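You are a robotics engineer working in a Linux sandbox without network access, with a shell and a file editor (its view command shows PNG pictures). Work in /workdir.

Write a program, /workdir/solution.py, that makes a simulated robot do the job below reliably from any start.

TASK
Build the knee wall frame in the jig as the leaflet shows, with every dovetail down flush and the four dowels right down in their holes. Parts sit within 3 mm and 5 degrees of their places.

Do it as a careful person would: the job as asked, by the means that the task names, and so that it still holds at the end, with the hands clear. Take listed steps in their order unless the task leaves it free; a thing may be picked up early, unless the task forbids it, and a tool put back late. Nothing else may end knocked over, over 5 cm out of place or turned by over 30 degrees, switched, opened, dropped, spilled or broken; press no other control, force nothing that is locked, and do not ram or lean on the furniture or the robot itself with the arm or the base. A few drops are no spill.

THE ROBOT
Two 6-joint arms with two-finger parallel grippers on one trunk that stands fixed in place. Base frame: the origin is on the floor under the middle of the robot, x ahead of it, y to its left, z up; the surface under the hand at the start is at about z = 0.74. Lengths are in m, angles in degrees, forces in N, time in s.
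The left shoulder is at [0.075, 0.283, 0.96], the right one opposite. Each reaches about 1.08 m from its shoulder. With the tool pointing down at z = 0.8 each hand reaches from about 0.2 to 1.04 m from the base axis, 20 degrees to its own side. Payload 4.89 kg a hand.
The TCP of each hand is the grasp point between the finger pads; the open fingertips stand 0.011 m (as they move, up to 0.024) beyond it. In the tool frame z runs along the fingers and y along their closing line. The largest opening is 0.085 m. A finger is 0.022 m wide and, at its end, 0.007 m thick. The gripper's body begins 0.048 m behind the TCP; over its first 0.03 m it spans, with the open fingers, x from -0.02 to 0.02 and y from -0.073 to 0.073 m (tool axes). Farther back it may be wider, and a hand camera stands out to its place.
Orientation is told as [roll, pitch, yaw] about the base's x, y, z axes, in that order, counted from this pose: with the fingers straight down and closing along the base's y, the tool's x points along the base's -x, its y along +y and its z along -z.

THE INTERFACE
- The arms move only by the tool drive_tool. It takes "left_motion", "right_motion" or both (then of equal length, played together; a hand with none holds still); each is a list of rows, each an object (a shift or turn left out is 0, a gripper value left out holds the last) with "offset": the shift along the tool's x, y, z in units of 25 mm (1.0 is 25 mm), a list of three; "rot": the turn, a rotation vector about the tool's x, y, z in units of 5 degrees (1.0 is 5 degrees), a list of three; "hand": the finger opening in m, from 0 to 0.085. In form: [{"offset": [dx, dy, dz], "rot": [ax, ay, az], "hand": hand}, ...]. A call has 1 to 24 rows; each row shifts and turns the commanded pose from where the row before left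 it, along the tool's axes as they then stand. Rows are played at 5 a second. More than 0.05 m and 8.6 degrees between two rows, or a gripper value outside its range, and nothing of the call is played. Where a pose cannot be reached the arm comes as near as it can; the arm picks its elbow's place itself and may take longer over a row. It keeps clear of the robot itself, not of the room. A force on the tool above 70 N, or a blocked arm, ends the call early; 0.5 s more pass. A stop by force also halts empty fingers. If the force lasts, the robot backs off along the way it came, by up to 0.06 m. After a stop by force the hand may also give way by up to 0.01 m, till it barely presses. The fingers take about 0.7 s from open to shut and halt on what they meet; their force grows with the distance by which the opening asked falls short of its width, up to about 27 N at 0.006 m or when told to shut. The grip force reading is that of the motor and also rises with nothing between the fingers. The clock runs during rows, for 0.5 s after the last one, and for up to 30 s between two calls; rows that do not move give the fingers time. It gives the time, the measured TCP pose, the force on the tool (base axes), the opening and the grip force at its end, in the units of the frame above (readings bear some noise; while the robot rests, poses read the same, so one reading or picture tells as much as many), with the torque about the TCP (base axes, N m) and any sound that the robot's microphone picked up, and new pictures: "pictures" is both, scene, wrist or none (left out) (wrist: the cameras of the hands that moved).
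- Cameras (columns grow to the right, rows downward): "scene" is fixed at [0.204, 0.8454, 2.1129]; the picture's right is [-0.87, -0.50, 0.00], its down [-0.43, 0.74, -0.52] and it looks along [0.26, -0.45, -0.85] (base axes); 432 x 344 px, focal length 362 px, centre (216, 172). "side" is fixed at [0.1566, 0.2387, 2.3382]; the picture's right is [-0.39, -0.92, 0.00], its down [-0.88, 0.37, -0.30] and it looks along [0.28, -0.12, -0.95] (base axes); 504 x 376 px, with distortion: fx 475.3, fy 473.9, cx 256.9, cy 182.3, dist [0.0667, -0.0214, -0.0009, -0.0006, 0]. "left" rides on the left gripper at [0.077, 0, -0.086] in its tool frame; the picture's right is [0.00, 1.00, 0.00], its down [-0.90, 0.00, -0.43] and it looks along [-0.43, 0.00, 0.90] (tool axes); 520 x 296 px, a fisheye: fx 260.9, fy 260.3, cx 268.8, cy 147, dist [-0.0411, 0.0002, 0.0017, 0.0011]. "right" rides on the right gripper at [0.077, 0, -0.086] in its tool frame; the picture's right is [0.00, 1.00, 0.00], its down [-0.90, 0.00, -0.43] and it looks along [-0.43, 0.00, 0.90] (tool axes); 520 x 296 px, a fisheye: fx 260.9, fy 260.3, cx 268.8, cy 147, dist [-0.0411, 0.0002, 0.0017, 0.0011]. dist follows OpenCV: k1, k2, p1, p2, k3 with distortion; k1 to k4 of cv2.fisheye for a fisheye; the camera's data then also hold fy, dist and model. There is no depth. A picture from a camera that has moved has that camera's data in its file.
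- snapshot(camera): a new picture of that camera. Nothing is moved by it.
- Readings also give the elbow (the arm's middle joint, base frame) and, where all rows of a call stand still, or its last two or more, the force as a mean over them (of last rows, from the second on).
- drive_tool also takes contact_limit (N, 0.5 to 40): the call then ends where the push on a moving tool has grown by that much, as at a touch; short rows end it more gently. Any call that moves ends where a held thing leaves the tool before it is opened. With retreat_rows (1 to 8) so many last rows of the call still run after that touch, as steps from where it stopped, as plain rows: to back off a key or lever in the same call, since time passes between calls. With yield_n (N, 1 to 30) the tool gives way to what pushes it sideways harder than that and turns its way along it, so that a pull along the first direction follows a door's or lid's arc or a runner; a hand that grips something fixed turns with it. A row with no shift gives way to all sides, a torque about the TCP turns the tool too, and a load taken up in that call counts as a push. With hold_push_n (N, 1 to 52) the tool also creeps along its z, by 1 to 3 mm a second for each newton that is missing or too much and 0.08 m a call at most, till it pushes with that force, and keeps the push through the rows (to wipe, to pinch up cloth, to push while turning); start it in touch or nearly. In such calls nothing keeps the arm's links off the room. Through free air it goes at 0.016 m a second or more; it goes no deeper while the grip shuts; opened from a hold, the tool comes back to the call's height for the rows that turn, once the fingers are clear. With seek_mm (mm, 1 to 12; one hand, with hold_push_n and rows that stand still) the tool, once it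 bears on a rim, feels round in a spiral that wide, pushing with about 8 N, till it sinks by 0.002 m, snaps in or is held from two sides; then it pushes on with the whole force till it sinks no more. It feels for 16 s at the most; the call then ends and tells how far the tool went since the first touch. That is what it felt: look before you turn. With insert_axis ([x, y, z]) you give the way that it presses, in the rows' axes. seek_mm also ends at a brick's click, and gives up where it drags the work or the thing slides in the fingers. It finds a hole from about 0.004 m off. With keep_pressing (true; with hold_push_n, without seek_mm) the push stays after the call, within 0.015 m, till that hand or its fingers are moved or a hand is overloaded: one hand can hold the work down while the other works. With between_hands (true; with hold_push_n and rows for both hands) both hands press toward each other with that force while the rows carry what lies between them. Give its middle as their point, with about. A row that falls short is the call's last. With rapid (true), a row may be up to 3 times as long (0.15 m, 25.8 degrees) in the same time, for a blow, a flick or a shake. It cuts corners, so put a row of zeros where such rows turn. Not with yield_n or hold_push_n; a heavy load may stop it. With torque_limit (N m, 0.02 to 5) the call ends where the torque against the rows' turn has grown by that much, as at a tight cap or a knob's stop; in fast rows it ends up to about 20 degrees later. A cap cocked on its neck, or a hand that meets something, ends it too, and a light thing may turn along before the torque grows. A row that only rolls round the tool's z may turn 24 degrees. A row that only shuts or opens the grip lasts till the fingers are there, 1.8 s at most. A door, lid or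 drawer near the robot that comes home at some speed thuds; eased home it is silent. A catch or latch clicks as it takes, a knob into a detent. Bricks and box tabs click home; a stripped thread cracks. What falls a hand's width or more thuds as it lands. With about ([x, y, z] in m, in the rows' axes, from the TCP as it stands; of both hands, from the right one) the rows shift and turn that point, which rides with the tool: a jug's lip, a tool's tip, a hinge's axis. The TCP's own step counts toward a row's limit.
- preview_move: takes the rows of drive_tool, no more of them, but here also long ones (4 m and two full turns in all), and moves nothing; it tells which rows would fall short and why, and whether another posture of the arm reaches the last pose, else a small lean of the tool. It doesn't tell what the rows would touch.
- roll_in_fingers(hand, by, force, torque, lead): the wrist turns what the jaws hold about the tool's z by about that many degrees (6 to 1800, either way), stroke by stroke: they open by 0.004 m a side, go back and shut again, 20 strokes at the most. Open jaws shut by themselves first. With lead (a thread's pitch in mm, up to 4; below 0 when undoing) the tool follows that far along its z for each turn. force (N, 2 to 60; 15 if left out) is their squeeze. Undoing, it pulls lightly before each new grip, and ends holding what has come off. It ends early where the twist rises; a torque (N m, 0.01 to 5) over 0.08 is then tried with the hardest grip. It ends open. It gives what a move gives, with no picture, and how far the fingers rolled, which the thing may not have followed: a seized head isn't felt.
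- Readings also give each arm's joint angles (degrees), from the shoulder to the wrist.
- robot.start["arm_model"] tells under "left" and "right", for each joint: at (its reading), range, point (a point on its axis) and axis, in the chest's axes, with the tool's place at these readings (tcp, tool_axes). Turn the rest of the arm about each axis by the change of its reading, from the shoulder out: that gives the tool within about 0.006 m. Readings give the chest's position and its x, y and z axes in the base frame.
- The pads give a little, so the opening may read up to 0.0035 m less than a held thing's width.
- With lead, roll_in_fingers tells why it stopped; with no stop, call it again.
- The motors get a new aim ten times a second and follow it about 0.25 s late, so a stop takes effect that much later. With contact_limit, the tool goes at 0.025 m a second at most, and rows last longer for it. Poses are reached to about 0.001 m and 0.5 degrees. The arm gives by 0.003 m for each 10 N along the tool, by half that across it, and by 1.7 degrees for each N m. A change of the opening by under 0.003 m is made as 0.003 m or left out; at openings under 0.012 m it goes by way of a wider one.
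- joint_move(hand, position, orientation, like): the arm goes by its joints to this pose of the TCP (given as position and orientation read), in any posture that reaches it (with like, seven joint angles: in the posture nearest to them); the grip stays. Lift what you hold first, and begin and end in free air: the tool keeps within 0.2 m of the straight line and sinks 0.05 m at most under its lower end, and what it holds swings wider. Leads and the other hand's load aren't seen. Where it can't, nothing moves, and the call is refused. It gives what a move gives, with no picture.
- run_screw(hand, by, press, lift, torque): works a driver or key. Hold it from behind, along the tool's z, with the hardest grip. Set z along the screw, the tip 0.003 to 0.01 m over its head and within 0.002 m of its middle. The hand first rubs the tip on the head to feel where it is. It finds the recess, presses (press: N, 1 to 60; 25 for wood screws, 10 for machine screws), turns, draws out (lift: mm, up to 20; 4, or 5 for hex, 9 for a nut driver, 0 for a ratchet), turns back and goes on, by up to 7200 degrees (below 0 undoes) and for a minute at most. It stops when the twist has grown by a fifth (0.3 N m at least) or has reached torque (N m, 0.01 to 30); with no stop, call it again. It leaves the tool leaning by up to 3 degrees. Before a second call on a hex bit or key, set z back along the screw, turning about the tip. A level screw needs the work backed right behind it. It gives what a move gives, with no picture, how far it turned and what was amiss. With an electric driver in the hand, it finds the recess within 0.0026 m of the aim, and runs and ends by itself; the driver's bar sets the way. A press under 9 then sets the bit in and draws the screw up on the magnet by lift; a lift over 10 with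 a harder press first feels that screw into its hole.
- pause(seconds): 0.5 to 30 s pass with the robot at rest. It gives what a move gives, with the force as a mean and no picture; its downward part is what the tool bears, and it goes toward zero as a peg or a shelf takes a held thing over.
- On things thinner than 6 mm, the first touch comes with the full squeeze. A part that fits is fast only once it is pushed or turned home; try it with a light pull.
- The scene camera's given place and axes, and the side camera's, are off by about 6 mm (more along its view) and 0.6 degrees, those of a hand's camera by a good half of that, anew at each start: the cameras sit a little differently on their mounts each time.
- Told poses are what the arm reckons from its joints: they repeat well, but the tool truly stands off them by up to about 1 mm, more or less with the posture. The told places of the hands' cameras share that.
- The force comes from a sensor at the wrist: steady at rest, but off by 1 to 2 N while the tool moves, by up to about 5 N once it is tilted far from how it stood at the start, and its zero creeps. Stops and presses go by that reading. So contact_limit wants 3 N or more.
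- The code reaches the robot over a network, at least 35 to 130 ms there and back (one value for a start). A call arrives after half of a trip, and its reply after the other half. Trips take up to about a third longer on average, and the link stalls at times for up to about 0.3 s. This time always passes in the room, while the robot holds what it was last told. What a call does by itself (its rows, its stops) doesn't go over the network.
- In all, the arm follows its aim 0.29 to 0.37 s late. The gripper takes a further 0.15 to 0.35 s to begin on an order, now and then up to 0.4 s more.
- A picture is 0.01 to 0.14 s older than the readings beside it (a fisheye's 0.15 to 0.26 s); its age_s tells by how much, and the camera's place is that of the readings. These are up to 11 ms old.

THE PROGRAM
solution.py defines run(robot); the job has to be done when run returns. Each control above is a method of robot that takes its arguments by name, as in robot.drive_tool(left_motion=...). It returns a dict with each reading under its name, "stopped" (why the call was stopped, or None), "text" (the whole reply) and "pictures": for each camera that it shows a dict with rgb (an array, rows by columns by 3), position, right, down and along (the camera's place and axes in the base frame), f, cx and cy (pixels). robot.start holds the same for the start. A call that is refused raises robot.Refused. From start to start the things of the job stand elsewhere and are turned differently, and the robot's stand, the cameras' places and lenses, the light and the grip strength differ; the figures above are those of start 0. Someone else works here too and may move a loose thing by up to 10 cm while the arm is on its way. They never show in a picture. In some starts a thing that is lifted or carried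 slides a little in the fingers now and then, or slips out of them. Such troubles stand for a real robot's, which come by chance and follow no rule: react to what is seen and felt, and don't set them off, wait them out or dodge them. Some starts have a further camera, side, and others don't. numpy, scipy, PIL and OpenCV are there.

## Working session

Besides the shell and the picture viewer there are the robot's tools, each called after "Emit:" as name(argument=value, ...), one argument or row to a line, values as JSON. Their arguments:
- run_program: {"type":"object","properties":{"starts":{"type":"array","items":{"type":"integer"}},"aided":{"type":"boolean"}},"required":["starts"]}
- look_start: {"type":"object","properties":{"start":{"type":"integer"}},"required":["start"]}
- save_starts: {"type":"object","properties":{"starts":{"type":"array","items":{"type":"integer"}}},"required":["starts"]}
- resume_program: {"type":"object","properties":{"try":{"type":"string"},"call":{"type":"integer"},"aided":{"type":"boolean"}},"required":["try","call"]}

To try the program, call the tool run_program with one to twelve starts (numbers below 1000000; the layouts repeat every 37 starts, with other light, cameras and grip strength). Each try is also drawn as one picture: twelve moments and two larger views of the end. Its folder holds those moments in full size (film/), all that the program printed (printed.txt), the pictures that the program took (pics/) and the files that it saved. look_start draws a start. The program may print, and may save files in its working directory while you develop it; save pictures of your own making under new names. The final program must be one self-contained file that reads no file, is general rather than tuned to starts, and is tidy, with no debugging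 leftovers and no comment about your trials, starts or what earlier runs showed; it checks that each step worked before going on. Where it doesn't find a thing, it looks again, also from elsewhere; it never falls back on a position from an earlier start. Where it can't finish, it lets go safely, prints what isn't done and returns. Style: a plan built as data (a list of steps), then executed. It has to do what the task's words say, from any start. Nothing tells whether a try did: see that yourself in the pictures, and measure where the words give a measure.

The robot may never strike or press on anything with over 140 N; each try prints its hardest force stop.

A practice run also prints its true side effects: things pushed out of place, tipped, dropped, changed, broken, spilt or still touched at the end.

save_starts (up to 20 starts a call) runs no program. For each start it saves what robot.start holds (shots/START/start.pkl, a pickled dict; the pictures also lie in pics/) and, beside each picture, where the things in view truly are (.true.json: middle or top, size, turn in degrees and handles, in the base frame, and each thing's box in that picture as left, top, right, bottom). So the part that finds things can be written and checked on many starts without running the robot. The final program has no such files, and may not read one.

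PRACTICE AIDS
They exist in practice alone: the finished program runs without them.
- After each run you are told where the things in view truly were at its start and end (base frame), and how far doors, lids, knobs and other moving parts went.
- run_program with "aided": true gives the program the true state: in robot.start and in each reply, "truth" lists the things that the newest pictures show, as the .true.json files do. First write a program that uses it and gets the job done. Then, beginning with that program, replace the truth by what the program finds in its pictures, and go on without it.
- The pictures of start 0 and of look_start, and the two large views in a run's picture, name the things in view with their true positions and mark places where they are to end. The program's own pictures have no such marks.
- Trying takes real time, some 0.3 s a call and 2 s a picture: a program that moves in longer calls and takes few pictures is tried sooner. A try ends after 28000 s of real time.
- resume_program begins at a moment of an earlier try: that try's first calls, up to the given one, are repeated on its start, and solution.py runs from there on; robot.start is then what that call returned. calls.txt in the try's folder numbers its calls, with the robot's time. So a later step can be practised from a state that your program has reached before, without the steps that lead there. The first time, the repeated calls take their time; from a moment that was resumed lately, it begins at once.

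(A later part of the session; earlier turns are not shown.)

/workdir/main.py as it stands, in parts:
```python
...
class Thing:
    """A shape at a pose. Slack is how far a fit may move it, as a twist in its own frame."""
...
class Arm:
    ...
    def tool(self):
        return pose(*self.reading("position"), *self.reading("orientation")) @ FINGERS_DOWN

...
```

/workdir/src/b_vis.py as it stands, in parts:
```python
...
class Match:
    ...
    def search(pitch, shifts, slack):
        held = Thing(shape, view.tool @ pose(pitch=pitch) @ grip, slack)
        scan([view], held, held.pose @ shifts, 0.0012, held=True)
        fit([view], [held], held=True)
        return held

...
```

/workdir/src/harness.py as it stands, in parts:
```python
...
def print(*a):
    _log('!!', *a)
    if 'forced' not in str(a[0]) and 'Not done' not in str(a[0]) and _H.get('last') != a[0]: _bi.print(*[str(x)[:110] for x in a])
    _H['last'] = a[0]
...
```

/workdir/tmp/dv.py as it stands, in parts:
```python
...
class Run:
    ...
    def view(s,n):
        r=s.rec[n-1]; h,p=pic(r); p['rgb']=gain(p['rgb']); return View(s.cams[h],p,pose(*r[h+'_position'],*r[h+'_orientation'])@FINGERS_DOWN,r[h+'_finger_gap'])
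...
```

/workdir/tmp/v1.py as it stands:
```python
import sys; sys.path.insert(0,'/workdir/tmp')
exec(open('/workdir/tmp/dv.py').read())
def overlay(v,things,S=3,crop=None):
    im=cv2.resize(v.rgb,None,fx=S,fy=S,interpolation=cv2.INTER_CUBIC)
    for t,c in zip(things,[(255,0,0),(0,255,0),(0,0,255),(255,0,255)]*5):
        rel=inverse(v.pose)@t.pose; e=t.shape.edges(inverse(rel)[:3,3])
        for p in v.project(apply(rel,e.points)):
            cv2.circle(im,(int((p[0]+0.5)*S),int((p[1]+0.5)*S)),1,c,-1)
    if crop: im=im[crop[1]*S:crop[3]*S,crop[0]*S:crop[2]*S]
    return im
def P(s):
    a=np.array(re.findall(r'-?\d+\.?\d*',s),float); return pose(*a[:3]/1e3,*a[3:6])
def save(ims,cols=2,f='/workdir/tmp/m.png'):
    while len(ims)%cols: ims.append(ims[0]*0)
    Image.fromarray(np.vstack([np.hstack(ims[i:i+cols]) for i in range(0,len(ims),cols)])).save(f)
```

Emit:
run_program(
  starts=[22,28,31,32,35,3],
  aided=true,
)

```text
start 22: the program ran to its end; ended at 850 s after 395 calls; force stops 0; side effects: none; picture: runs/017_start22/film.png
truly, at the start (base frame, m): wall plate middle [0.565, 0.319, 0.772], turned 176.0 degrees; wall plate middle [0.614, -0.301, 0.772], turned 3.0 degrees; end stud middle [0.498, 0.475, 0.772], turned -1.0 degrees; end stud middle [0.497, -0.376, 0.772], turned 3.0 degrees; jamb stud middle [0.555, 0.401, 0.772], turned -1.0 degrees; jamb stud middle [0.553, -0.473, 0.772], turned 6.0 degrees; hatch rail middle [0.419, 0.575, 0.772], turned 161.0 degrees; hatch rail middle [0.59, -0.585, 0.772], turned -178.0 degrees; dovetailed nogging middle [0.784, 0.483, 0.771], turned -78.0 degrees; dovetailed nogging middle [0.987, -0.388, 0.771], turned -102.0 degrees; jack stud middle [0.635, 0.577, 0.771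], turned 17.0 degrees; jack stud middle [0.397, -0.615, 0.771], turned -146.0 degrees; locating dowel middle [0.845, -0.063, 0.777], turned -90.0 degrees; locating dowel middle [0.845, -0.108, 0.777], turned -90.0 degrees; locating dowel middle [0.845, -0.153, 0.777], turned -90.0 degrees; locating dowel middle [0.845, -0.198, 0.777], turned -90.0 degrees
truly, at the end (base frame, m): wall plate middle [0.394, -0.001, 0.784], turned -90.0 degrees; wall plate middle [0.756, 0.0, 0.784], turned 90.0 degrees; end stud middle [0.575, 0.221, 0.784], turned 0.0 degrees; end stud middle [0.575, -0.222, 0.784], turned -180.0 degrees; jamb stud middle [0.576, 0.101, 0.784], turned 0.0 degrees; jamb stud middle [0.576, -0.102, 0.784], turned -180.0 degrees; hatch rail middle [0.664, 0.0, 0.784], turned 90.0 degrees; hatch rail middle [0.488, -0.001, 0.784], turned -90.0 degrees; dovetailed nogging middle [0.575, 0.161, 0.783], turned 90.0 degrees; dovetailed nogging middle [0.576, -0.161, 0.783], turned -90.0 degrees; jack stud middle [0.71, 0.0, 0.783], turned 0.0 degrees; jack stud middle [0.441, -0.001, 0.783], turned 180.0 degrees; locating dowel middle [0.764, 0.161, 0.807], turned -90.0 degrees; locating dowel middle [0.386, 0.161, 0.807], turned -70.0 degrees; locating dowel middle [0.764, -0.161, 0.807], turned -89.0 degrees; locating dowel middle [0.386, -0.162, 0.807], turned -90.0 degrees
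Setback: the nogging has shifted too far in the fingers.
Setback: the nogging has shifted too far in the fingers.
Setback: the nogging has shifted too far in the fingers.
The frame is built and dowelled.

start 28: the program ran to its end; ended at 1117 s after 529 calls; force stops 0; side effects: none; picture: runs/017_start28/film.png
truly, at the start (base frame, m): wall plate middle [0.621, 0.301, 0.772], turned 177.0 degrees; wall plate middle [0.581, -0.308, 0.772], turned 3.0 degrees; end stud middle [0.52, 0.477, 0.772], turned 0.0 degrees; end stud middle [0.601, -0.398, 0.772], turned 0.0 degrees; jamb stud middle [0.539, 0.401, 0.772], turned 4.0 degrees; jamb stud middle [0.533, -0.468, 0.772], turned -4.0 degrees; hatch rail middle [0.516, 0.594, 0.772], turned -21.0 degrees; hatch rail middle [0.574, -0.57, 0.772], turned 4.0 degrees; dovetailed nogging middle [0.696, 0.57, 0.771], turned -80.0 degrees; dovetailed nogging middle [0.953, -0.241, 0.771], turned -24.0 degrees; jack stud middle [0.821, 0.373, 0.771], turned 170.0 degrees; jack stud middle [0.381, -0.577, 0.771], turned 111.0 degrees; locating dowel middle [0.845, -0.063, 0.777], turned -90.0 degrees; locating dowel middle [0.845, -0.108, 0.777], turned -90.0 degrees; locating dowel middle [0.845, -0.153, 0.777], turned -90.0 degrees; locating dowel middle [0.845, -0.198, 0.777], turned -90.0 degrees
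truly, at the end (base frame, m): wall plate middle [0.756, 0.0, 0.784], turned 90.0 degrees; wall plate middle [0.394, 0.0, 0.784], turned -90.0 degrees; end stud middle [0.575, 0.221, 0.784], turned 0.0 degrees; end stud middle [0.575, -0.221, 0.784], turned 180.0 degrees; jamb stud middle [0.575, 0.101, 0.784], turned 0.0 degrees; jamb stud middle [0.575, -0.101, 0.784], turned 180.0 degrees; hatch rail middle [0.487, 0.0, 0.784], turned -90.0 degrees; hatch rail middle [0.662, 0.0, 0.784], turned 90.0 degrees; dovetailed nogging middle [0.575, 0.161, 0.783], turned -90.0 degrees; dovetailed nogging middle [0.575, -0.16, 0.783], turned -90.0 degrees; jack stud middle [0.709, 0.0, 0.783], turned 180.0 degrees; jack stud middle [0.44, 0.0, 0.783], turned 180.0 degrees; locating dowel middle [0.386, 0.162, 0.807], turned -18.0 degrees; locating dowel middle [0.764, 0.161, 0.807], turned -70.0 degrees; locating dowel middle [0.764, -0.161, 0.807], turned -90.0 degrees; locating dowel middle [0.385, -0.16, 0.807], turned -113.0 degrees
Setback: the left arm was stopped: stopped in row 9 (left hand): the held thing left the tool; the commanded pose is now the measured one.
Setback: the right arm was stopped: stopped in row 5 (right hand): the held thing left the tool; the commanded pose is now the measured one.
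Setback: the jamb stud is no longer where it was.
Setback: the left arm was stopped: stopped in row 5 (left hand): the held thing left the tool; the commanded pose is now the measured one.
Setback: the left arm was stopped: stopped in row 4 (left hand): the held thing left the tool; the commanded pose is now the measured one.
The frame is built and dowelled.

start 31: the program ran to its end; ended at 1271 s after 584 calls; force stops 0; side effects: none; picture: runs/017_start31/film.png
truly, at the start (base frame, m): wall plate middle [0.661, 0.399, 0.772], turned 177.0 degrees; wall plate middle [0.641, -0.201, 0.772], turned 2.0 degrees; end stud middle [0.615, 0.612, 0.772], turned 2.0 degrees; end stud middle [0.682, -0.523, 0.772], turned 172.0 degrees; jamb stud middle [0.639, 0.501, 0.772], turned 3.0 degrees; jamb stud middle [0.578, -0.291, 0.772], turned 1.0 degrees; hatch rail middle [0.487, 0.713, 0.772], turned 2.0 degrees; hatch rail middle [0.702, -0.383, 0.772], turned 23.0 degrees; dovetailed nogging middle [0.695, 0.706, 0.771], turned 33.0 degrees; dovetailed nogging middle [0.988, -0.315, 0.771], turned -3.0 degrees; jack stud middle [0.904, 0.605, 0.771], turned -42.0 degrees; jack stud middle [0.446, -0.482, 0.771], turned -81.0 degrees; locating dowel middle [0.895, -0.008, 0.777], turned -90.0 degrees; locating dowel middle [0.895, -0.053, 0.777], turned -90.0 degrees; locating dowel middle [0.895, -0.098, 0.777], turned -90.0 degrees
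truly, at the end (base frame, m): wall plate middle [0.806, 0.1, 0.784], turned 90.0 degrees; wall plate middle [0.444, 0.1, 0.784], turned -90.0 degrees; end stud middle [0.625, 0.321, 0.784], turned 0.0 degrees; end stud middle [0.625, -0.121, 0.784], turned -180.0 degrees; jamb stud middle [0.625, 0.201, 0.784], turned 0.0 degrees; jamb stud middle [0.625, -0.001, 0.784], turned -180.0 degrees; hatch rail middle [0.537, 0.1, 0.784], turned -90.0 degrees; hatch rail middle [0.713, 0.1, 0.784], turned 90.0 degrees; dovetailed nogging middle [0.625, 0.261, 0.783], turned -90.0 degrees; dovetailed nogging middle [0.625, -0.061, 0.783], turned -90.0 degrees; jack stud middle [0.76, 0.1, 0.783], turned 0.0 degrees; jack stud middle [0.491, 0.1, 0.783], turned 0.0 degrees; locating dowel middle [0.815, 0.261, 0.807], turned -90.0 degrees; locating dowel middle [0.436, 0.262, 0.807], turned -90.0 degrees; locating dowel middle [0.814, -0.06, 0.807], turned -90.0 degrees; locating dowel middle [0.436, -0.06, 0.807], turned -90.0 degrees
Setback: the left arm was stopped: stopped in row 4 (left hand): the held thing left the tool; the commanded pose is now the measured one.
Setback: the wall plate did not go right down.
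Setback: the wall plate did not go right down.
Setback: the end stud has shifted too far in the fingers.
Setback: the end stud has shifted too far in the fingers.
Setback: the end stud has shifted too far in the fingers.
Setback: the jamb stud cannot be made out over its place.
Setback: the jamb stud did not go right down.
Setback: the jamb stud has shifted too far in the fingers.
Setback: the jamb stud has shifted too far in the fingers.
Setback: the jamb stud cannot be made out over its place.
Setback: the jamb stud has shifted too far in the fingers.
Setback: the left arm was stopped: stopped in row 8 (left hand): the held thing left the tool; the commanded pose is now the measured one.
Setback: the jamb stud has shifted too far in the fingers.
The frame is built and dowelled.

start 32: the program ran to its end; ended at 740 s after 351 calls; force stops 0; side effects: none; picture: runs/017_start32/film.png
truly, at the start (base frame, m): wall plate middle [0.631, 0.466, 0.772], turned -176.0 degrees; wall plate middle [0.617, -0.17, 0.772], turned 3.0 degrees; end stud middle [0.58, 0.62, 0.772], turned 0.0 degrees; end stud middle [0.639, -0.244, 0.772], turned -179.0 degrees; jamb stud middle [0.589, 0.553, 0.772], turned 2.0 degrees; jamb stud middle [0.547, -0.314, 0.772], turned 2.0 degrees; hatch rail middle [0.516, 0.74, 0.772], turned -4.0 degrees; hatch rail middle [0.691, -0.387, 0.772], turned -2.0 degrees; dovetailed nogging middle [0.687, 0.738, 0.771], turned -77.0 degrees; dovetailed nogging middle [0.928, -0.322, 0.771], turned 34.0 degrees; jack stud middle [0.801, 0.669, 0.771], turned -92.0 degrees; jack stud middle [0.703, -0.467, 0.771], turned 39.0 degrees; locating dowel middle [0.895, 0.087, 0.777], turned -90.0 degrees; locating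 dowel middle [0.895, 0.042, 0.777], turned -90.0 degrees; locating dowel middle [0.895, -0.003, 0.777], turned -90.0 degrees; locating dowel middle [0.895, -0.048, 0.777], turned -90.0 degrees
truly, at the end (base frame, m): wall plate middle [0.806, 0.15, 0.784], turned 90.0 degrees; wall plate middle [0.444, 0.151, 0.784], turned -90.0 degrees; end stud middle [0.625, 0.371, 0.784], turned 0.0 degrees; end stud middle [0.625, -0.071, 0.784], turned 180.0 degrees; jamb stud middle [0.625, 0.251, 0.784], turned 0.0 degrees; jamb stud middle [0.625, 0.049, 0.784], turned 180.0 degrees; hatch rail middle [0.537, 0.15, 0.784], turned -90.0 degrees; hatch rail middle [0.713, 0.149, 0.784], turned 90.0 degrees; dovetailed nogging middle [0.625, 0.311, 0.783], turned 90.0 degrees; dovetailed nogging middle [0.625, -0.011, 0.783], turned 90.0 degrees; jack stud middle [0.759, 0.15, 0.783], turned 180.0 degrees; jack stud middle [0.49, 0.15, 0.783], turned 0.0 degrees; locating dowel middle [0.814, 0.311, 0.807], turned -90.0 degrees; locating dowel middle [0.814, -0.011, 0.807], turned -90.0 degrees; locating dowel middle [0.435, 0.312, 0.807], turned -91.0 degrees; locating dowel middle [0.436, -0.01, 0.807], turned -91.0 degrees
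The frame is built and dowelled.

start 35: the program ran to its end; ended at 779 s after 347 calls; force stops 0; side effects: none; picture: runs/017_start35/film.png
truly, at the start (base frame, m): wall plate middle [0.507, 0.344, 0.772], turned 179.0 degrees; wall plate middle [0.562, -0.283, 0.772], turned 0.0 degrees; end stud middle [0.547, 0.507, 0.772], turned 0.0 degrees; end stud middle [0.477, -0.343, 0.772], turned 0.0 degrees; jamb stud middle [0.527, 0.424, 0.772], turned -6.0 degrees; jamb stud middle [0.449, -0.414, 0.772], turned -4.0 degrees; hatch rail middle [0.485, 0.58, 0.772], turned -6.0 degrees; hatch rail middle [0.555, -0.535, 0.772], turned -32.0 degrees; dovetailed nogging middle [0.456, 0.663, 0.771], turned -18.0 degrees; dovetailed nogging middle [0.759, -0.42, 0.771], turned 78.0 degrees; jack stud middle [0.8, 0.565, 0.771], turned 104.0 degrees; jack stud middle [0.379, -0.551, 0.771], turned -40.0 degrees; locating dowel middle [0.795, -0.013, 0.777], turned -90.0 degrees; locating dowel middle [0.795, -0.058, 0.777], turned -90.0 degrees; locating dowel middle [0.795, -0.103, 0.777], turned -90.0 degrees; locating dowel middle [0.795, -0.148, 0.777], turned -90.0 degrees
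truly, at the end (base frame, m): wall plate middle [0.344, 0.05, 0.784], turned -90.0 degrees; wall plate middle [0.706, 0.049, 0.784], turned 90.0 degrees; end stud middle [0.525, 0.271, 0.784], turned 0.0 degrees; end stud middle [0.525, -0.171, 0.784], turned 180.0 degrees; jamb stud middle [0.525, 0.151, 0.784], turned 0.0 degrees; jamb stud middle [0.525, -0.051, 0.784], turned 180.0 degrees; hatch rail middle [0.613, 0.049, 0.784], turned 90.0 degrees; hatch rail middle [0.437, 0.05, 0.784], turned -90.0 degrees; dovetailed nogging middle [0.525, 0.21, 0.783], turned -90.0 degrees; dovetailed nogging middle [0.525, -0.111, 0.783], turned -90.0 degrees; jack stud middle [0.66, 0.049, 0.783], turned -180.0 degrees; jack stud middle [0.391, 0.05, 0.783], turned 0.0 degrees; locating dowel middle [0.714, 0.211, 0.807], turned -90.0 degrees; locating dowel middle [0.335, 0.211, 0.807], turned -90.0 degrees; locating dowel middle [0.714, -0.112, 0.807], turned -89.0 degrees; locating dowel middle [0.336, -0.111, 0.807], turned -90.0 degrees
The frame is built and dowelled.

start 3: the program ran to its end; ended at 810 s after 365 calls; force stops 0; side effects: none; picture: runs/017_start3/film.png
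truly, at the start (base frame, m): wall plate middle [0.658, 0.262, 0.772], turned -174.0 degrees; wall plate middle [0.723, -0.349, 0.772], turned -178.0 degrees; end stud middle [0.605, 0.432, 0.772], turned 0.0 degrees; end stud middle [0.608, -0.437, 0.772], turned -2.0 degrees; jamb stud middle [0.594, 0.349, 0.772], turned 2.0 degrees; jamb stud middle [0.66, -0.508, 0.772], turned 0.0 degrees; hatch rail middle [0.626, 0.524, 0.772], turned -176.0 degrees; hatch rail middle [0.621, -0.686, 0.772], turned -2.0 degrees; dovetailed nogging middle [0.826, 0.476, 0.771], turned -83.0 degrees; dovetailed nogging middle [0.488, -0.591, 0.771], turned -165.0 degrees; jack stud middle [0.902, 0.511, 0.771], turned -80.0 degrees; jack stud middle [0.684, -0.601, 0.771], turned -171.0 degrees; locating dowel middle [0.945, -0.113, 0.777], turned -90.0 degrees; locating dowel middle [0.945, -0.158, 0.777], turned -90.0 degrees; locating dowel middle [0.945, -0.203, 0.777], turned -90.0 degrees; locating dowel middle [0.945, -0.248, 0.777], turned -90.0 degrees
truly, at the end (base frame, m): wall plate middle [0.494, -0.05, 0.784], turned -90.0 degrees; wall plate middle [0.856, -0.05, 0.784], turned 90.0 degrees; end stud middle [0.675, 0.171, 0.784], turned 0.0 degrees; end stud middle [0.674, -0.271, 0.784], turned 180.0 degrees; jamb stud middle [0.675, 0.051, 0.784], turned 0.0 degrees; jamb stud middle [0.675, -0.151, 0.784], turned 180.0 degrees; hatch rail middle [0.587, -0.05, 0.784], turned -90.0 degrees; hatch rail middle [0.763, -0.05, 0.784], turned 90.0 degrees; dovetailed nogging middle [0.675, 0.111, 0.783], turned -90.0 degrees; dovetailed nogging middle [0.675, -0.21, 0.783], turned 90.0 degrees; jack stud middle [0.81, -0.05, 0.783], turned 0.0 degrees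; jack stud middle [0.54, -0.05, 0.783], turned -180.0 degrees; locating dowel middle [0.864, 0.111, 0.807], turned -90.0 degrees; locating dowel middle [0.486, 0.111, 0.807], turned -90.0 degrees; locating dowel middle [0.864, -0.211, 0.807], turned -90.0 degrees; locating dowel middle [0.486, -0.211, 0.807], turned -90.0 degrees
Setback: the hatch rail did not go right down.
The frame is built and dowelled.
```

```bash
cd /workdir; grep -nE "^==|fit held|^!!|pic .*\(" runs/017_start22/log.txt | awk '/== nogging/{on=1} on' | head -60 | cut -c1-230
```

```text
228:== nogging at (+0.000, -0.161) in the jig
237:#182 pic right [('dovet', [0.988, -0.389, 0.772], -102.0, 0)]
238:   fit held nogging moved [-0.32 -0.55 -0.44 -0.02 -1.29 -0.02] sup [0.92 0.99] [988.9 -387.9 802.6][-0.0 -1.3 77.9] tool [3.9 0.5 -3.9][180.0 -38.7 0.0]
239:   fit held nogging moved [0.31 -0.54 -0.00 -0.00 -0.00 -0.01] sup [0.90 0.99] [989.0 -387.6 803.0][-0.0 -0.0 77.9] tool [4.4 0.5 -4.0][180.0 -40.0 0.0]
243:#186 pic right [('jamb ', [0.576, -0.102, 0.784], 180.0, 0), ('dovet', [0.577, -0.16, 0.868], -90.0, 0)]
244:   fit held nogging moved [0.85 -1.02 -0.22 -0.04 1.44 -0.08] sup [0.88 0.66] [577.6 -159.0 898.7][-0.0 0.1 89.8] tool [4.4 0.5 -3.2][179.9 -40.1 0.1]
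245:   fit held nogging moved [0.69 -1.03 1.76 -0.06 1.13 -0.09] sup [0.88 0.66] [577.6 -159.2 898.6][-0.1 -0.2 89.8] tool [4.2 0.5 -3.3][179.9 -39.8 0.1]
246:   fit held nogging moved [-1.85 0.18 -1.43 0.15 1.50 -0.06] sup [0.19 0.26] [576.3 -179.6 926.0][-179.5 79.8 -89.8] tool [6.2 -0.7 -37.3][0.2 -39.8 179.9]
247:   fit held nogging moved [-2.12 -0.01 1.13 0.02 -1.39 -0.01] sup [0.06 0.09] [576.6 -173.1 926.1][-180.0 86.7 -90.1] tool [11.2 -0.5 -33.3][0.0 -46.7 180.0]
248:   fit held nogging moved [0.00 -0.18 -1.21 -0.03 0.37 0.03] sup [0.07 0.01] [576.7 -171.7 923.0][178.0 88.9 -92.1] tool [10.3 -0.4 -30.0][-0.1 -48.9 -179.9]
249:   fit held nogging moved [1.23 0.07 0.40 -0.19 0.13 -0.02] sup [0.65 0.01] [576.5 -138.9 866.8][-0.5 86.8 89.6] tool [-0.7 -0.6 34.1][-0.2 -53.2 180.0]
250:   fit held nogging moved [3.34 0.35 1.53 -0.05 -2.39 -0.16] sup [0.23 0.14] [576.2 -150.4 886.7][-0.9 80.3 89.0] tool [3.3 -0.9 11.5][0.2 -59.7 179.7]
251:   fit held nogging moved [-0.69 -0.06 -0.42 -0.03 -0.08 0.05] sup [0.18 0.13] [576.6 -150.3 909.8][0.3 78.6 90.2] tool [18.2 -0.5 -6.1][-0.1 -61.4 -179.9]
252:   fit held nogging moved [-0.21 -0.16 0.44 -0.03 -1.21 -0.05] sup [0.16 0.03] [576.8 -143.1 906.0][-0.2 73.5 89.7] tool [21.3 -0.4 1.4][0.1 -66.5 179.9]
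253:   fit held nogging moved [0.00 -0.02 0.42 -0.00 -0.08 -0.04] sup [0.17 0.01] [576.6 -151.8 923.3][-0.1 70.6 89.8] tool [25.7 -0.5 -17.5][0.1 -69.4 179.9]
254:   fit held nogging moved [-0.20 -0.50 0.38 -0.04 0.21 0.22] sup [0.14 0.12] [577.1 -139.3 899.9][0.5 66.9 90.5] tool [20.2 -0.0 8.6][-0.8 -73.1 -179.2]
255:   fit held nogging moved [2.08 0.51 0.66 -0.06 -4.55 0.11] sup [0.21 0.06] [576.1 -139.4 896.7][0.1 58.2 90.1] tool [18.2 -1.0 10.9][-0.9 -81.8 -179.2]
256:   fit held nogging moved [2.75 0.59 0.81 -0.21 -3.07 0.09] sup [0.32 0.06] [576.0 -139.2 897.7][-0.1 55.6 90.1] tool [18.9 -1.1 10.3][-1.2 -84.4 -179.0]
257:   fit held nogging moved [0.73 0.63 -0.08 -0.09 -2.09 0.25] sup [0.36 0.26] [576.0 -138.6 899.8][0.2 52.6 90.3] tool [20.7 -1.2 9.0][-5.6 -87.4 -174.5]
258:   fit held nogging moved [-0.11 0.67 -0.53 0.01 1.14 0.01] sup [0.38 0.27] [575.9 -140.0 901.6][0.0 51.9 89.9] tool [20.8 -1.2 6.7][-0.4 -88.1 -179.6]
259:   fit held nogging moved [0.37 0.47 -1.08 -0.18 0.94 -0.13] sup [0.35 0.13] [576.1 -137.9 902.2][-0.3 47.6 89.7] tool [22.8 -1.0 7.6][176.9 -87.6 3.0]
260:   fit held nogging moved [1.43 0.24 0.14 -0.13 -0.48 -0.32] sup [0.27 0.19] [576.4 -135.5 902.6][-0.4 42.2 89.5] tool [24.9 -0.8 8.9][177.5 -82.2 2.3]
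261:   fit held nogging moved [0.06 0.36 0.34 0.03 -0.56 0.09] sup [0.26 0.22] [576.2 -140.2 907.8][0.1 38.2 90.0] tool [24.6 -0.9 1.8][-179.5 -78.2 -0.4]
262:   fit held nogging moved [-0.36 0.23 0.68 -0.13 0.29 0.15] sup [0.22 0.32] [576.4 -138.2 907.4][-0.0 35.0 90.1] tool [26.0 -0.8 3.5][-179.6 -75.0 -0.6]
263:   fit held nogging moved [0.35 0.16 -0.46 -0.01 -0.79 -0.05] sup [0.13 0.44] [576.4 -144.3 910.7][-0.0 29.9 89.8] tool [23.3 -0.7 -2.9][179.9 -69.9 0.1]
264:   fit held nogging moved [-2.07 0.25 -0.36 -0.06 -2.69 -0.11] sup [0.14 0.78] [576.3 -151.3 914.7][-0.1 24.0 89.8] tool [20.6 -0.8 -10.5][179.7 -64.0 0.2]
265:   fit held nogging moved [0.02 -0.47 -0.98 -0.06 -1.68 -0.37] sup [0.39 0.63] [577.1 -148.6 904.2][-0.2 21.0 89.5] tool [15.9 -0.1 -0.8][179.3 -61.0 0.7]
266:   fit held nogging moved [2.20 -0.54 -1.17 -0.10 1.71 -0.33] sup [0.40 0.71] [577.1 -149.3 904.8][-0.2 20.4 89.6] tool [15.7 0.0 -1.6][179.3 -60.4 0.7]
267:   fit held nogging moved [-2.01 -0.70 -0.12 -0.00 -2.59 -0.15] sup [0.44 0.55] [577.3 -153.5 901.3][-0.0 12.1 89.8] tool [10.2 0.2 -1.7][179.8 -52.1 0.2]
268:   fit held nogging moved [-0.46 -0.68 -1.19 -0.01 -0.85 -0.30] sup [0.52 0.55] [577.3 -154.7 900.8][-0.1 9.9 89.6] tool [9.0 0.1 -2.1][179.6 -49.9 0.5]
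269:   fit held nogging moved [-1.90 -0.84 0.65 -0.01 -1.99 -0.26] sup [0.60 0.55] [577.4 -156.9 899.1][-0.0 4.7 89.6] tool [6.3 0.3 -2.2][179.7 -44.7 0.4]
270:   fit held nogging moved [-2.64 -0.97 3.28 -0.03 -1.40 0.10] sup [0.84 0.65] [577.5 -158.1 898.0][-0.0 1.3 90.0] tool [4.6 0.4 -2.2][-179.9 -41.3 -0.1]
271:   fit held nogging moved [-1.16 -1.02 3.55 -0.05 1.23 -0.07] sup [0.88 0.66] [577.6 -159.0 898.4][-0.1 -0.1 89.8] tool [4.2 0.5 -3.0][179.9 -39.9 0.1]
272:   fit held nogging moved [0.75 -1.03 3.51 -0.06 4.33 -0.12] sup [0.88 0.66] [577.6 -159.4 898.5][-0.1 -1.0 89.8] tool [3.9 0.5 -3.3][179.8 -39.0 0.2]
273:   fit held nogging moved [0.60 -1.01 5.15 -0.07 6.99 -0.19] sup [0.88 0.79] [577.6 -159.9 898.1][-0.0 -2.3 89.7] tool [3.4 0.5 -3.4][179.8 -37.7 0.2]
274:   fit held nogging moved [2.66 -1.01 3.06 -0.06 10.28 -0.23] sup [0.84 0.79] [577.6 -160.1 898.1][-0.0 -3.0 89.7] tool [3.1 0.5 -3.5][179.8 -37.0 0.3]
275:   fit held nogging moved [2.83 -0.99 0.94 -0.05 13.80 -0.28] sup [0.82 0.79] [577.6 -160.3 898.0][-0.0 -3.5 89.6] tool [3.0 0.5 -3.5][179.8 -36.5 0.3]
276:   fit held nogging moved [-0.88 -0.05 0.47 0.01 3.07 0.29] sup [0.44 0.42] [576.6 -166.1 901.8][-0.1 -18.2 90.2] tool [1.0 -0.5 -10.1][-179.9 -21.8 -0.3]
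277:   fit held nogging moved [-0.34 -0.02 0.63 0.00 5.54 0.33] sup [0.42 0.53] [576.6 -166.2 901.8][-0.1 -19.7 90.3] tool [0.9 -0.5 -10.2][-179.9 -20.3 -0.4]
278:   fit held nogging moved [0.97 -0.50 1.06 -0.01 2.33 0.05] sup [0.25 0.22] [577.1 -164.7 916.7][-0.0 -27.0 90.0] tool [11.6 -0.0 -20.7][-180.0 -13.0 -0.1]
279:   fit held nogging moved [1.28 0.06 3.14 0.03 -0.29 -0.11] sup [0.28 0.35] [576.5 -164.5 917.7][0.1 -33.6 89.8] tool [12.4 -0.6 -21.3][-180.0 -6.4 0.1]
280:   fit held nogging moved [1.24 0.04 1.65 0.02 1.24 -0.07] sup [0.31 0.19] [576.5 -176.0 910.5][0.1 -36.0 89.8] tool [-1.1 -0.6 -23.2][-180.0 -4.0 0.1]
281:   fit held nogging moved [1.36 -0.00 1.07 -0.00 2.70 -0.18] sup [0.42 0.14] [576.5 -188.6 901.2][0.1 -38.6 89.7] tool [-16.6 -0.5 -24.2][180.0 -1.4 0.2]
282:   fit held nogging moved [1.99 0.08 1.48 0.02 3.92 -0.07] sup [0.42 0.14] [576.4 -188.9 900.0][0.1 -41.4 89.8] tool [-17.7 -0.6 -23.4][-180.0 1.4 0.1]
283:   fit held nogging moved [1.53 0.24 0.60 0.09 3.69 0.24] sup [0.32 0.14] [576.3 -179.8 907.6][-0.2 -45.6 90.3] tool [-5.8 -0.8 -23.4][-179.9 5.6 -0.2]
284:   fit held nogging moved [0.90 0.00 0.79 0.01 2.70 0.01] sup [0.24 0.09] [576.5 -186.0 899.5][-0.0 -50.6 89.9] tool [-15.8 -0.5 -21.2][-180.0 10.6 -0.0]
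285:   fit held nogging moved [2.04 -0.25 1.26 -0.05 1.95 -0.05] sup [0.19 0.16] [576.8 -186.2 898.9][0.0 -55.3 89.8] tool [-16.3 -0.3 -20.8][180.0 15.3 0.1]
286:   fit held nogging moved [0.75 -0.26 0.92 0.01 2.38 0.15] sup [0.15 0.09] [576.8 -156.4 917.9][-0.3 -58.9 90.2] tool [18.7 -0.3 -16.3][180.0 18.9 -0.2]
287:   fit held nogging moved [0.48 -0.40 0.58 0.04 0.50 0.14] sup [0.16 0.11] [577.0 -155.4 923.1][-0.3 -64.8 90.2] tool [22.8 -0.1 -19.7][180.0 24.8 -0.2]
288:   fit held nogging moved [0.03 -0.24 0.88 -0.02 -0.42 0.24] sup [0.19 0.11] [576.8 -158.7 921.2][-0.7 -69.7 90.6] tool [19.1 -0.3 -20.3][179.8 29.7 -0.3]
289:   fit held nogging moved [-0.06 -0.69 0.58 -0.04 0.94 0.04] sup [0.20 0.11] [577.2 -163.8 909.6][-0.2 -72.4 90.1] tool [7.7 0.2 -14.7][179.9 32.4 -0.1]
290:   fit held nogging moved [0.09 -0.55 0.13 -0.02 0.81 0.06] sup [0.15 0.21] [577.1 -162.3 919.1][-0.3 -76.5 90.2] tool [15.0 0.0 -21.0][179.9 36.5 -0.1]
291:   fit held nogging moved [1.15 -0.01 1.66 -0.04 2.68 0.09] sup [0.18 0.07] [576.6 -163.9 903.8][-0.5 -78.6 90.4] tool [3.9 -0.5 -10.3][179.9 38.6 -0.1]
292:   fit held nogging moved [0.08 0.52 -0.13 0.06 -0.68 0.13] sup [0.21 0.18] [576.0 -173.3 873.1][-1.8 -86.0 91.8] tool [-23.1 -1.1 7.2][179.9 46.0 -0.2]
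293:   fit held nogging moved [0.13 -0.25 1.13 0.03 0.40 -0.05] sup [0.07 0.02] [576.9 -138.6 913.8][2.6 -88.9 87.3] tool [29.7 -0.3 -1.7][-179.9 48.9 0.1]
294:   fit held nogging moved [0.32 -0.26 1.43 -0.05 1.37 0.25] sup [0.10 0.08] [576.9 -138.8 921.6][-172.5 -88.1 -97.7] tool [34.6 -0.3 -7.7][179.6 51.9 -0.4]
295:   fit held nogging moved [-1.68 -0.24 -1.26 0.09 -0.09 -0.01] sup [0.01 0.46] [576.8 -171.8 919.0][-179.9 -82.6 -90.1] tool [7.6 -0.3 -27.1][-179.9 57.4 0.0]
296:   fit held nogging moved [0.63 0.03 -0.14 0.02 0.31 0.01] sup [0.07 0.32] [576.6 -141.8 926.9][-179.9 -79.0 -90.2] tool [35.7 -0.6 -13.8][180.0 61.0 -0.0]
300:#190 pic right [('dovet', [0.576, -0.161, 0.783], -90.0, 0)]
301:   fit held nogging moved [-0.42 -1.18 0.46 -0.02 -0.36 -0.06] sup [0.90 0.93] [576.4 -160.6 814.1][-0.2 -1.6 89.8] tool [4.4 0.6 -3.8][179.9 -39.8 0.1]
```

```bash
cd /workdir; cat > tmp/hs.py <<'E'
import sys,re
# condensed log: runs of held fits -> first and best
L=open(f'/workdir/runs/{sys.argv[1]}/log.txt').read().split('\n'); pat=sys.argv[2]; n=int(sys.argv[3]) if len(sys.argv)>3 else 40
i=[k for k,l in enumerate(L) if re.search(pat,l)][0]; i=max(0,i-(int(sys.argv[4]) if len(sys.argv)>4 else 0)); out=[]; run=[]
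def short(l): return re.sub(r'moved \[.*?\] ','',l).replace('-0.0 ','0 ').replace('0.0 ','0 ') if 0 else re.sub(r'moved \[.*?\] ','',l)
for l in L[i:]:
    if l.startswith('   fit held'): run.append(l); continue
    if run:
        sc=lambda l: sum(map(float,re.search(r'sup \[(.*?)\]',l).group(1).split()))
        out.append(short(run[0]))
        if len(run)>1: out.append(short(max(run[1:],key=sc))+f' (best of {len(run)})')
        run=[]
    if re.match(r'#\d+ [lr] ',l) and 'limit' not in l and 'stopped' not in l: continue
    out.append(l)
print('\n'.join(l[:215] for l in out[:n]))
E
python3 tmp/hs.py 017_start22 '== nogging at \(\+0.000, \+' 30
```

```text
== nogging at (+0.000, +0.161) in the jig
   route noggi left cost 25 open 0.049 grip [-0.0 0.0 -12.0][180.0 0.0 -0.0] grasp [783.7 483.0 791.0][-0.0 -0.0 -78.2] seat [575.6 161.1 815.0][-0.0 0.0 90.0]
#197 pic left [('dovet', [0.784, 0.483, 0.771], -78.0, 0)]
   fit  nogging moved [0.08 -1.15 -0.00 0.00 -0.00 -0.34] sup [0.94 0.98] [784.9 483.3 803.0][0.0 0.0 101.5] 
#200 l t430 n11 [785.7 483.3 791.3] [0.0 -0.1 -78.6] F[-0.5 0.4 0.1] T[-0.01 -0.06 0.01] g49.0 {'contact_limit': 8} 
#202 pic left [('dovet', [0.786, 0.484, 0.772], -78.0, 0)]
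   fit held nogging sup [0.83 0.76] [787.4 482.8 802.5][-0.0 0.1 101.7] tool [-0.9 1.5 -11.0][180.0 -0.0 0.1]
   fit held nogging sup [0.84 0.73] [787.3 483.0 803.0][-0.0 0.0 101.7] tool [-0.7 1.5 -11.5][180.0 0.1 0.1] (best of 2)
#206 pic left [('end s', [0.574, 0.221, 0.784], 0.0, 0), ('dovet', [0.575, 0.163, 0.868], -90.0, 0)]
   fit held nogging sup [0.30 0.33] [575.2 163.2 904.0][-0.2 0.7 90.0] tool [0.7 0.1 -16.0][179.9 -0.5 -0.3]
   fit held nogging sup [0.48 0.38] [573.8 145.6 867.5][-176.3 -87.5 -94.0] tool [-16.8 -1.2 20.5][1.2 87.3 -178.8] (best of 53)
!! Setback: the nogging has shifted too far in the fingers.
== nogging at (+0.000, +0.161) in the jig
#209 pic left [('end s', [0.574, 0.221, 0.784], 0.0, 0), ('dovet', [0.576, 0.162, 0.869], -90.0, 0)]
   fit held nogging sup [0.44 0.35] [576.2 162.1 903.7][-0.2 0.8 90.1] tool [0.4 0.4 -14.8][179.9 -0.6 0.1]
   fit held nogging sup [0.21 0.77] [574.1 171.8 918.8][-178.7 -80.4 -91.2] tool [10.0 -1.7 -29.9][0.7 80.2 -179.2] (best of 53)
!! Setback: the nogging has shifted too far in the fingers.
== nogging at (+0.000, +0.161) in the jig
#212 pic left [('end s', [0.574, 0.221, 0.784], 0.0, 0), ('dovet', [0.576, 0.162, 0.869], -90.0, 0)]
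   fit held nogging sup [0.06 0.25] [575.5 161.5 902.2][0.2 1.0 90.1] tool [-0.1 -0.5 -13.6][179.9 -1.1 -0.4]
   fit held nogging sup [0.16 0.74] [574.8 171.1 909.0][177.9 -79.7 -88.1] tool [9.6 -1.3 -20.4][-0.4 79.8 179.4] (best of 53)
!! Setback: the nogging has shifted too far in the fingers.
#216 l t465 n24 [575.5 328.8 794.3] [0.3 -0.3 -165.1] F[-0.6 -0.5 0.2] T[0.12 -0.07 0.04] g38.1 {'contact_limit': 11} 
#217 l t466 n3 [575.5 328.9 791.1] [0.1 -0.2 -165.1] F[-2.1 -0.4 8.0] T[0.17 -0.01 0.02] g38.1 {'contact_limit': 11} 
== nogging at (+0.000, +0.161) in the jig
   SITE [574.9 328.8 802.6]
#221 pic left [('dovet', [0.576, 0.329, 0.771], -165.0, 0)]
#223 pic left [('dovet', [0.576, 0.329, 0.771], -165.0, 0)]
#225 pic left [('dovet', [0.576, 0.329, 0.771], -165.0, 0)]
#227 pic left [('dovet', [0.576, 0.329, 0.771], -165.0, 0)]
```

```bash
cd /workdir; cat > tmp/h1.py <<'E'
exec(open('/workdir/tmp/v1.py').read())
# RUN shape tool-grip n...
R=Run(sys.argv[1]); sh=eval(sys.argv[2]); g=P(sys.argv[3]); ims=[]
for n in map(int,sys.argv[4:]):
    v=R.view(n); t=Thing(sh,v.tool@g); ims+= [overlay(v,[],3,(170,40,370,230)),overlay(v,[t],3,(170,40,370,230))]
save(ims,4)
E
python3 tmp/h1.py 017_start22 NOGGING.solid '0 0 -11.5 180 0 0' 202 206
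```

```text
(no output)
```

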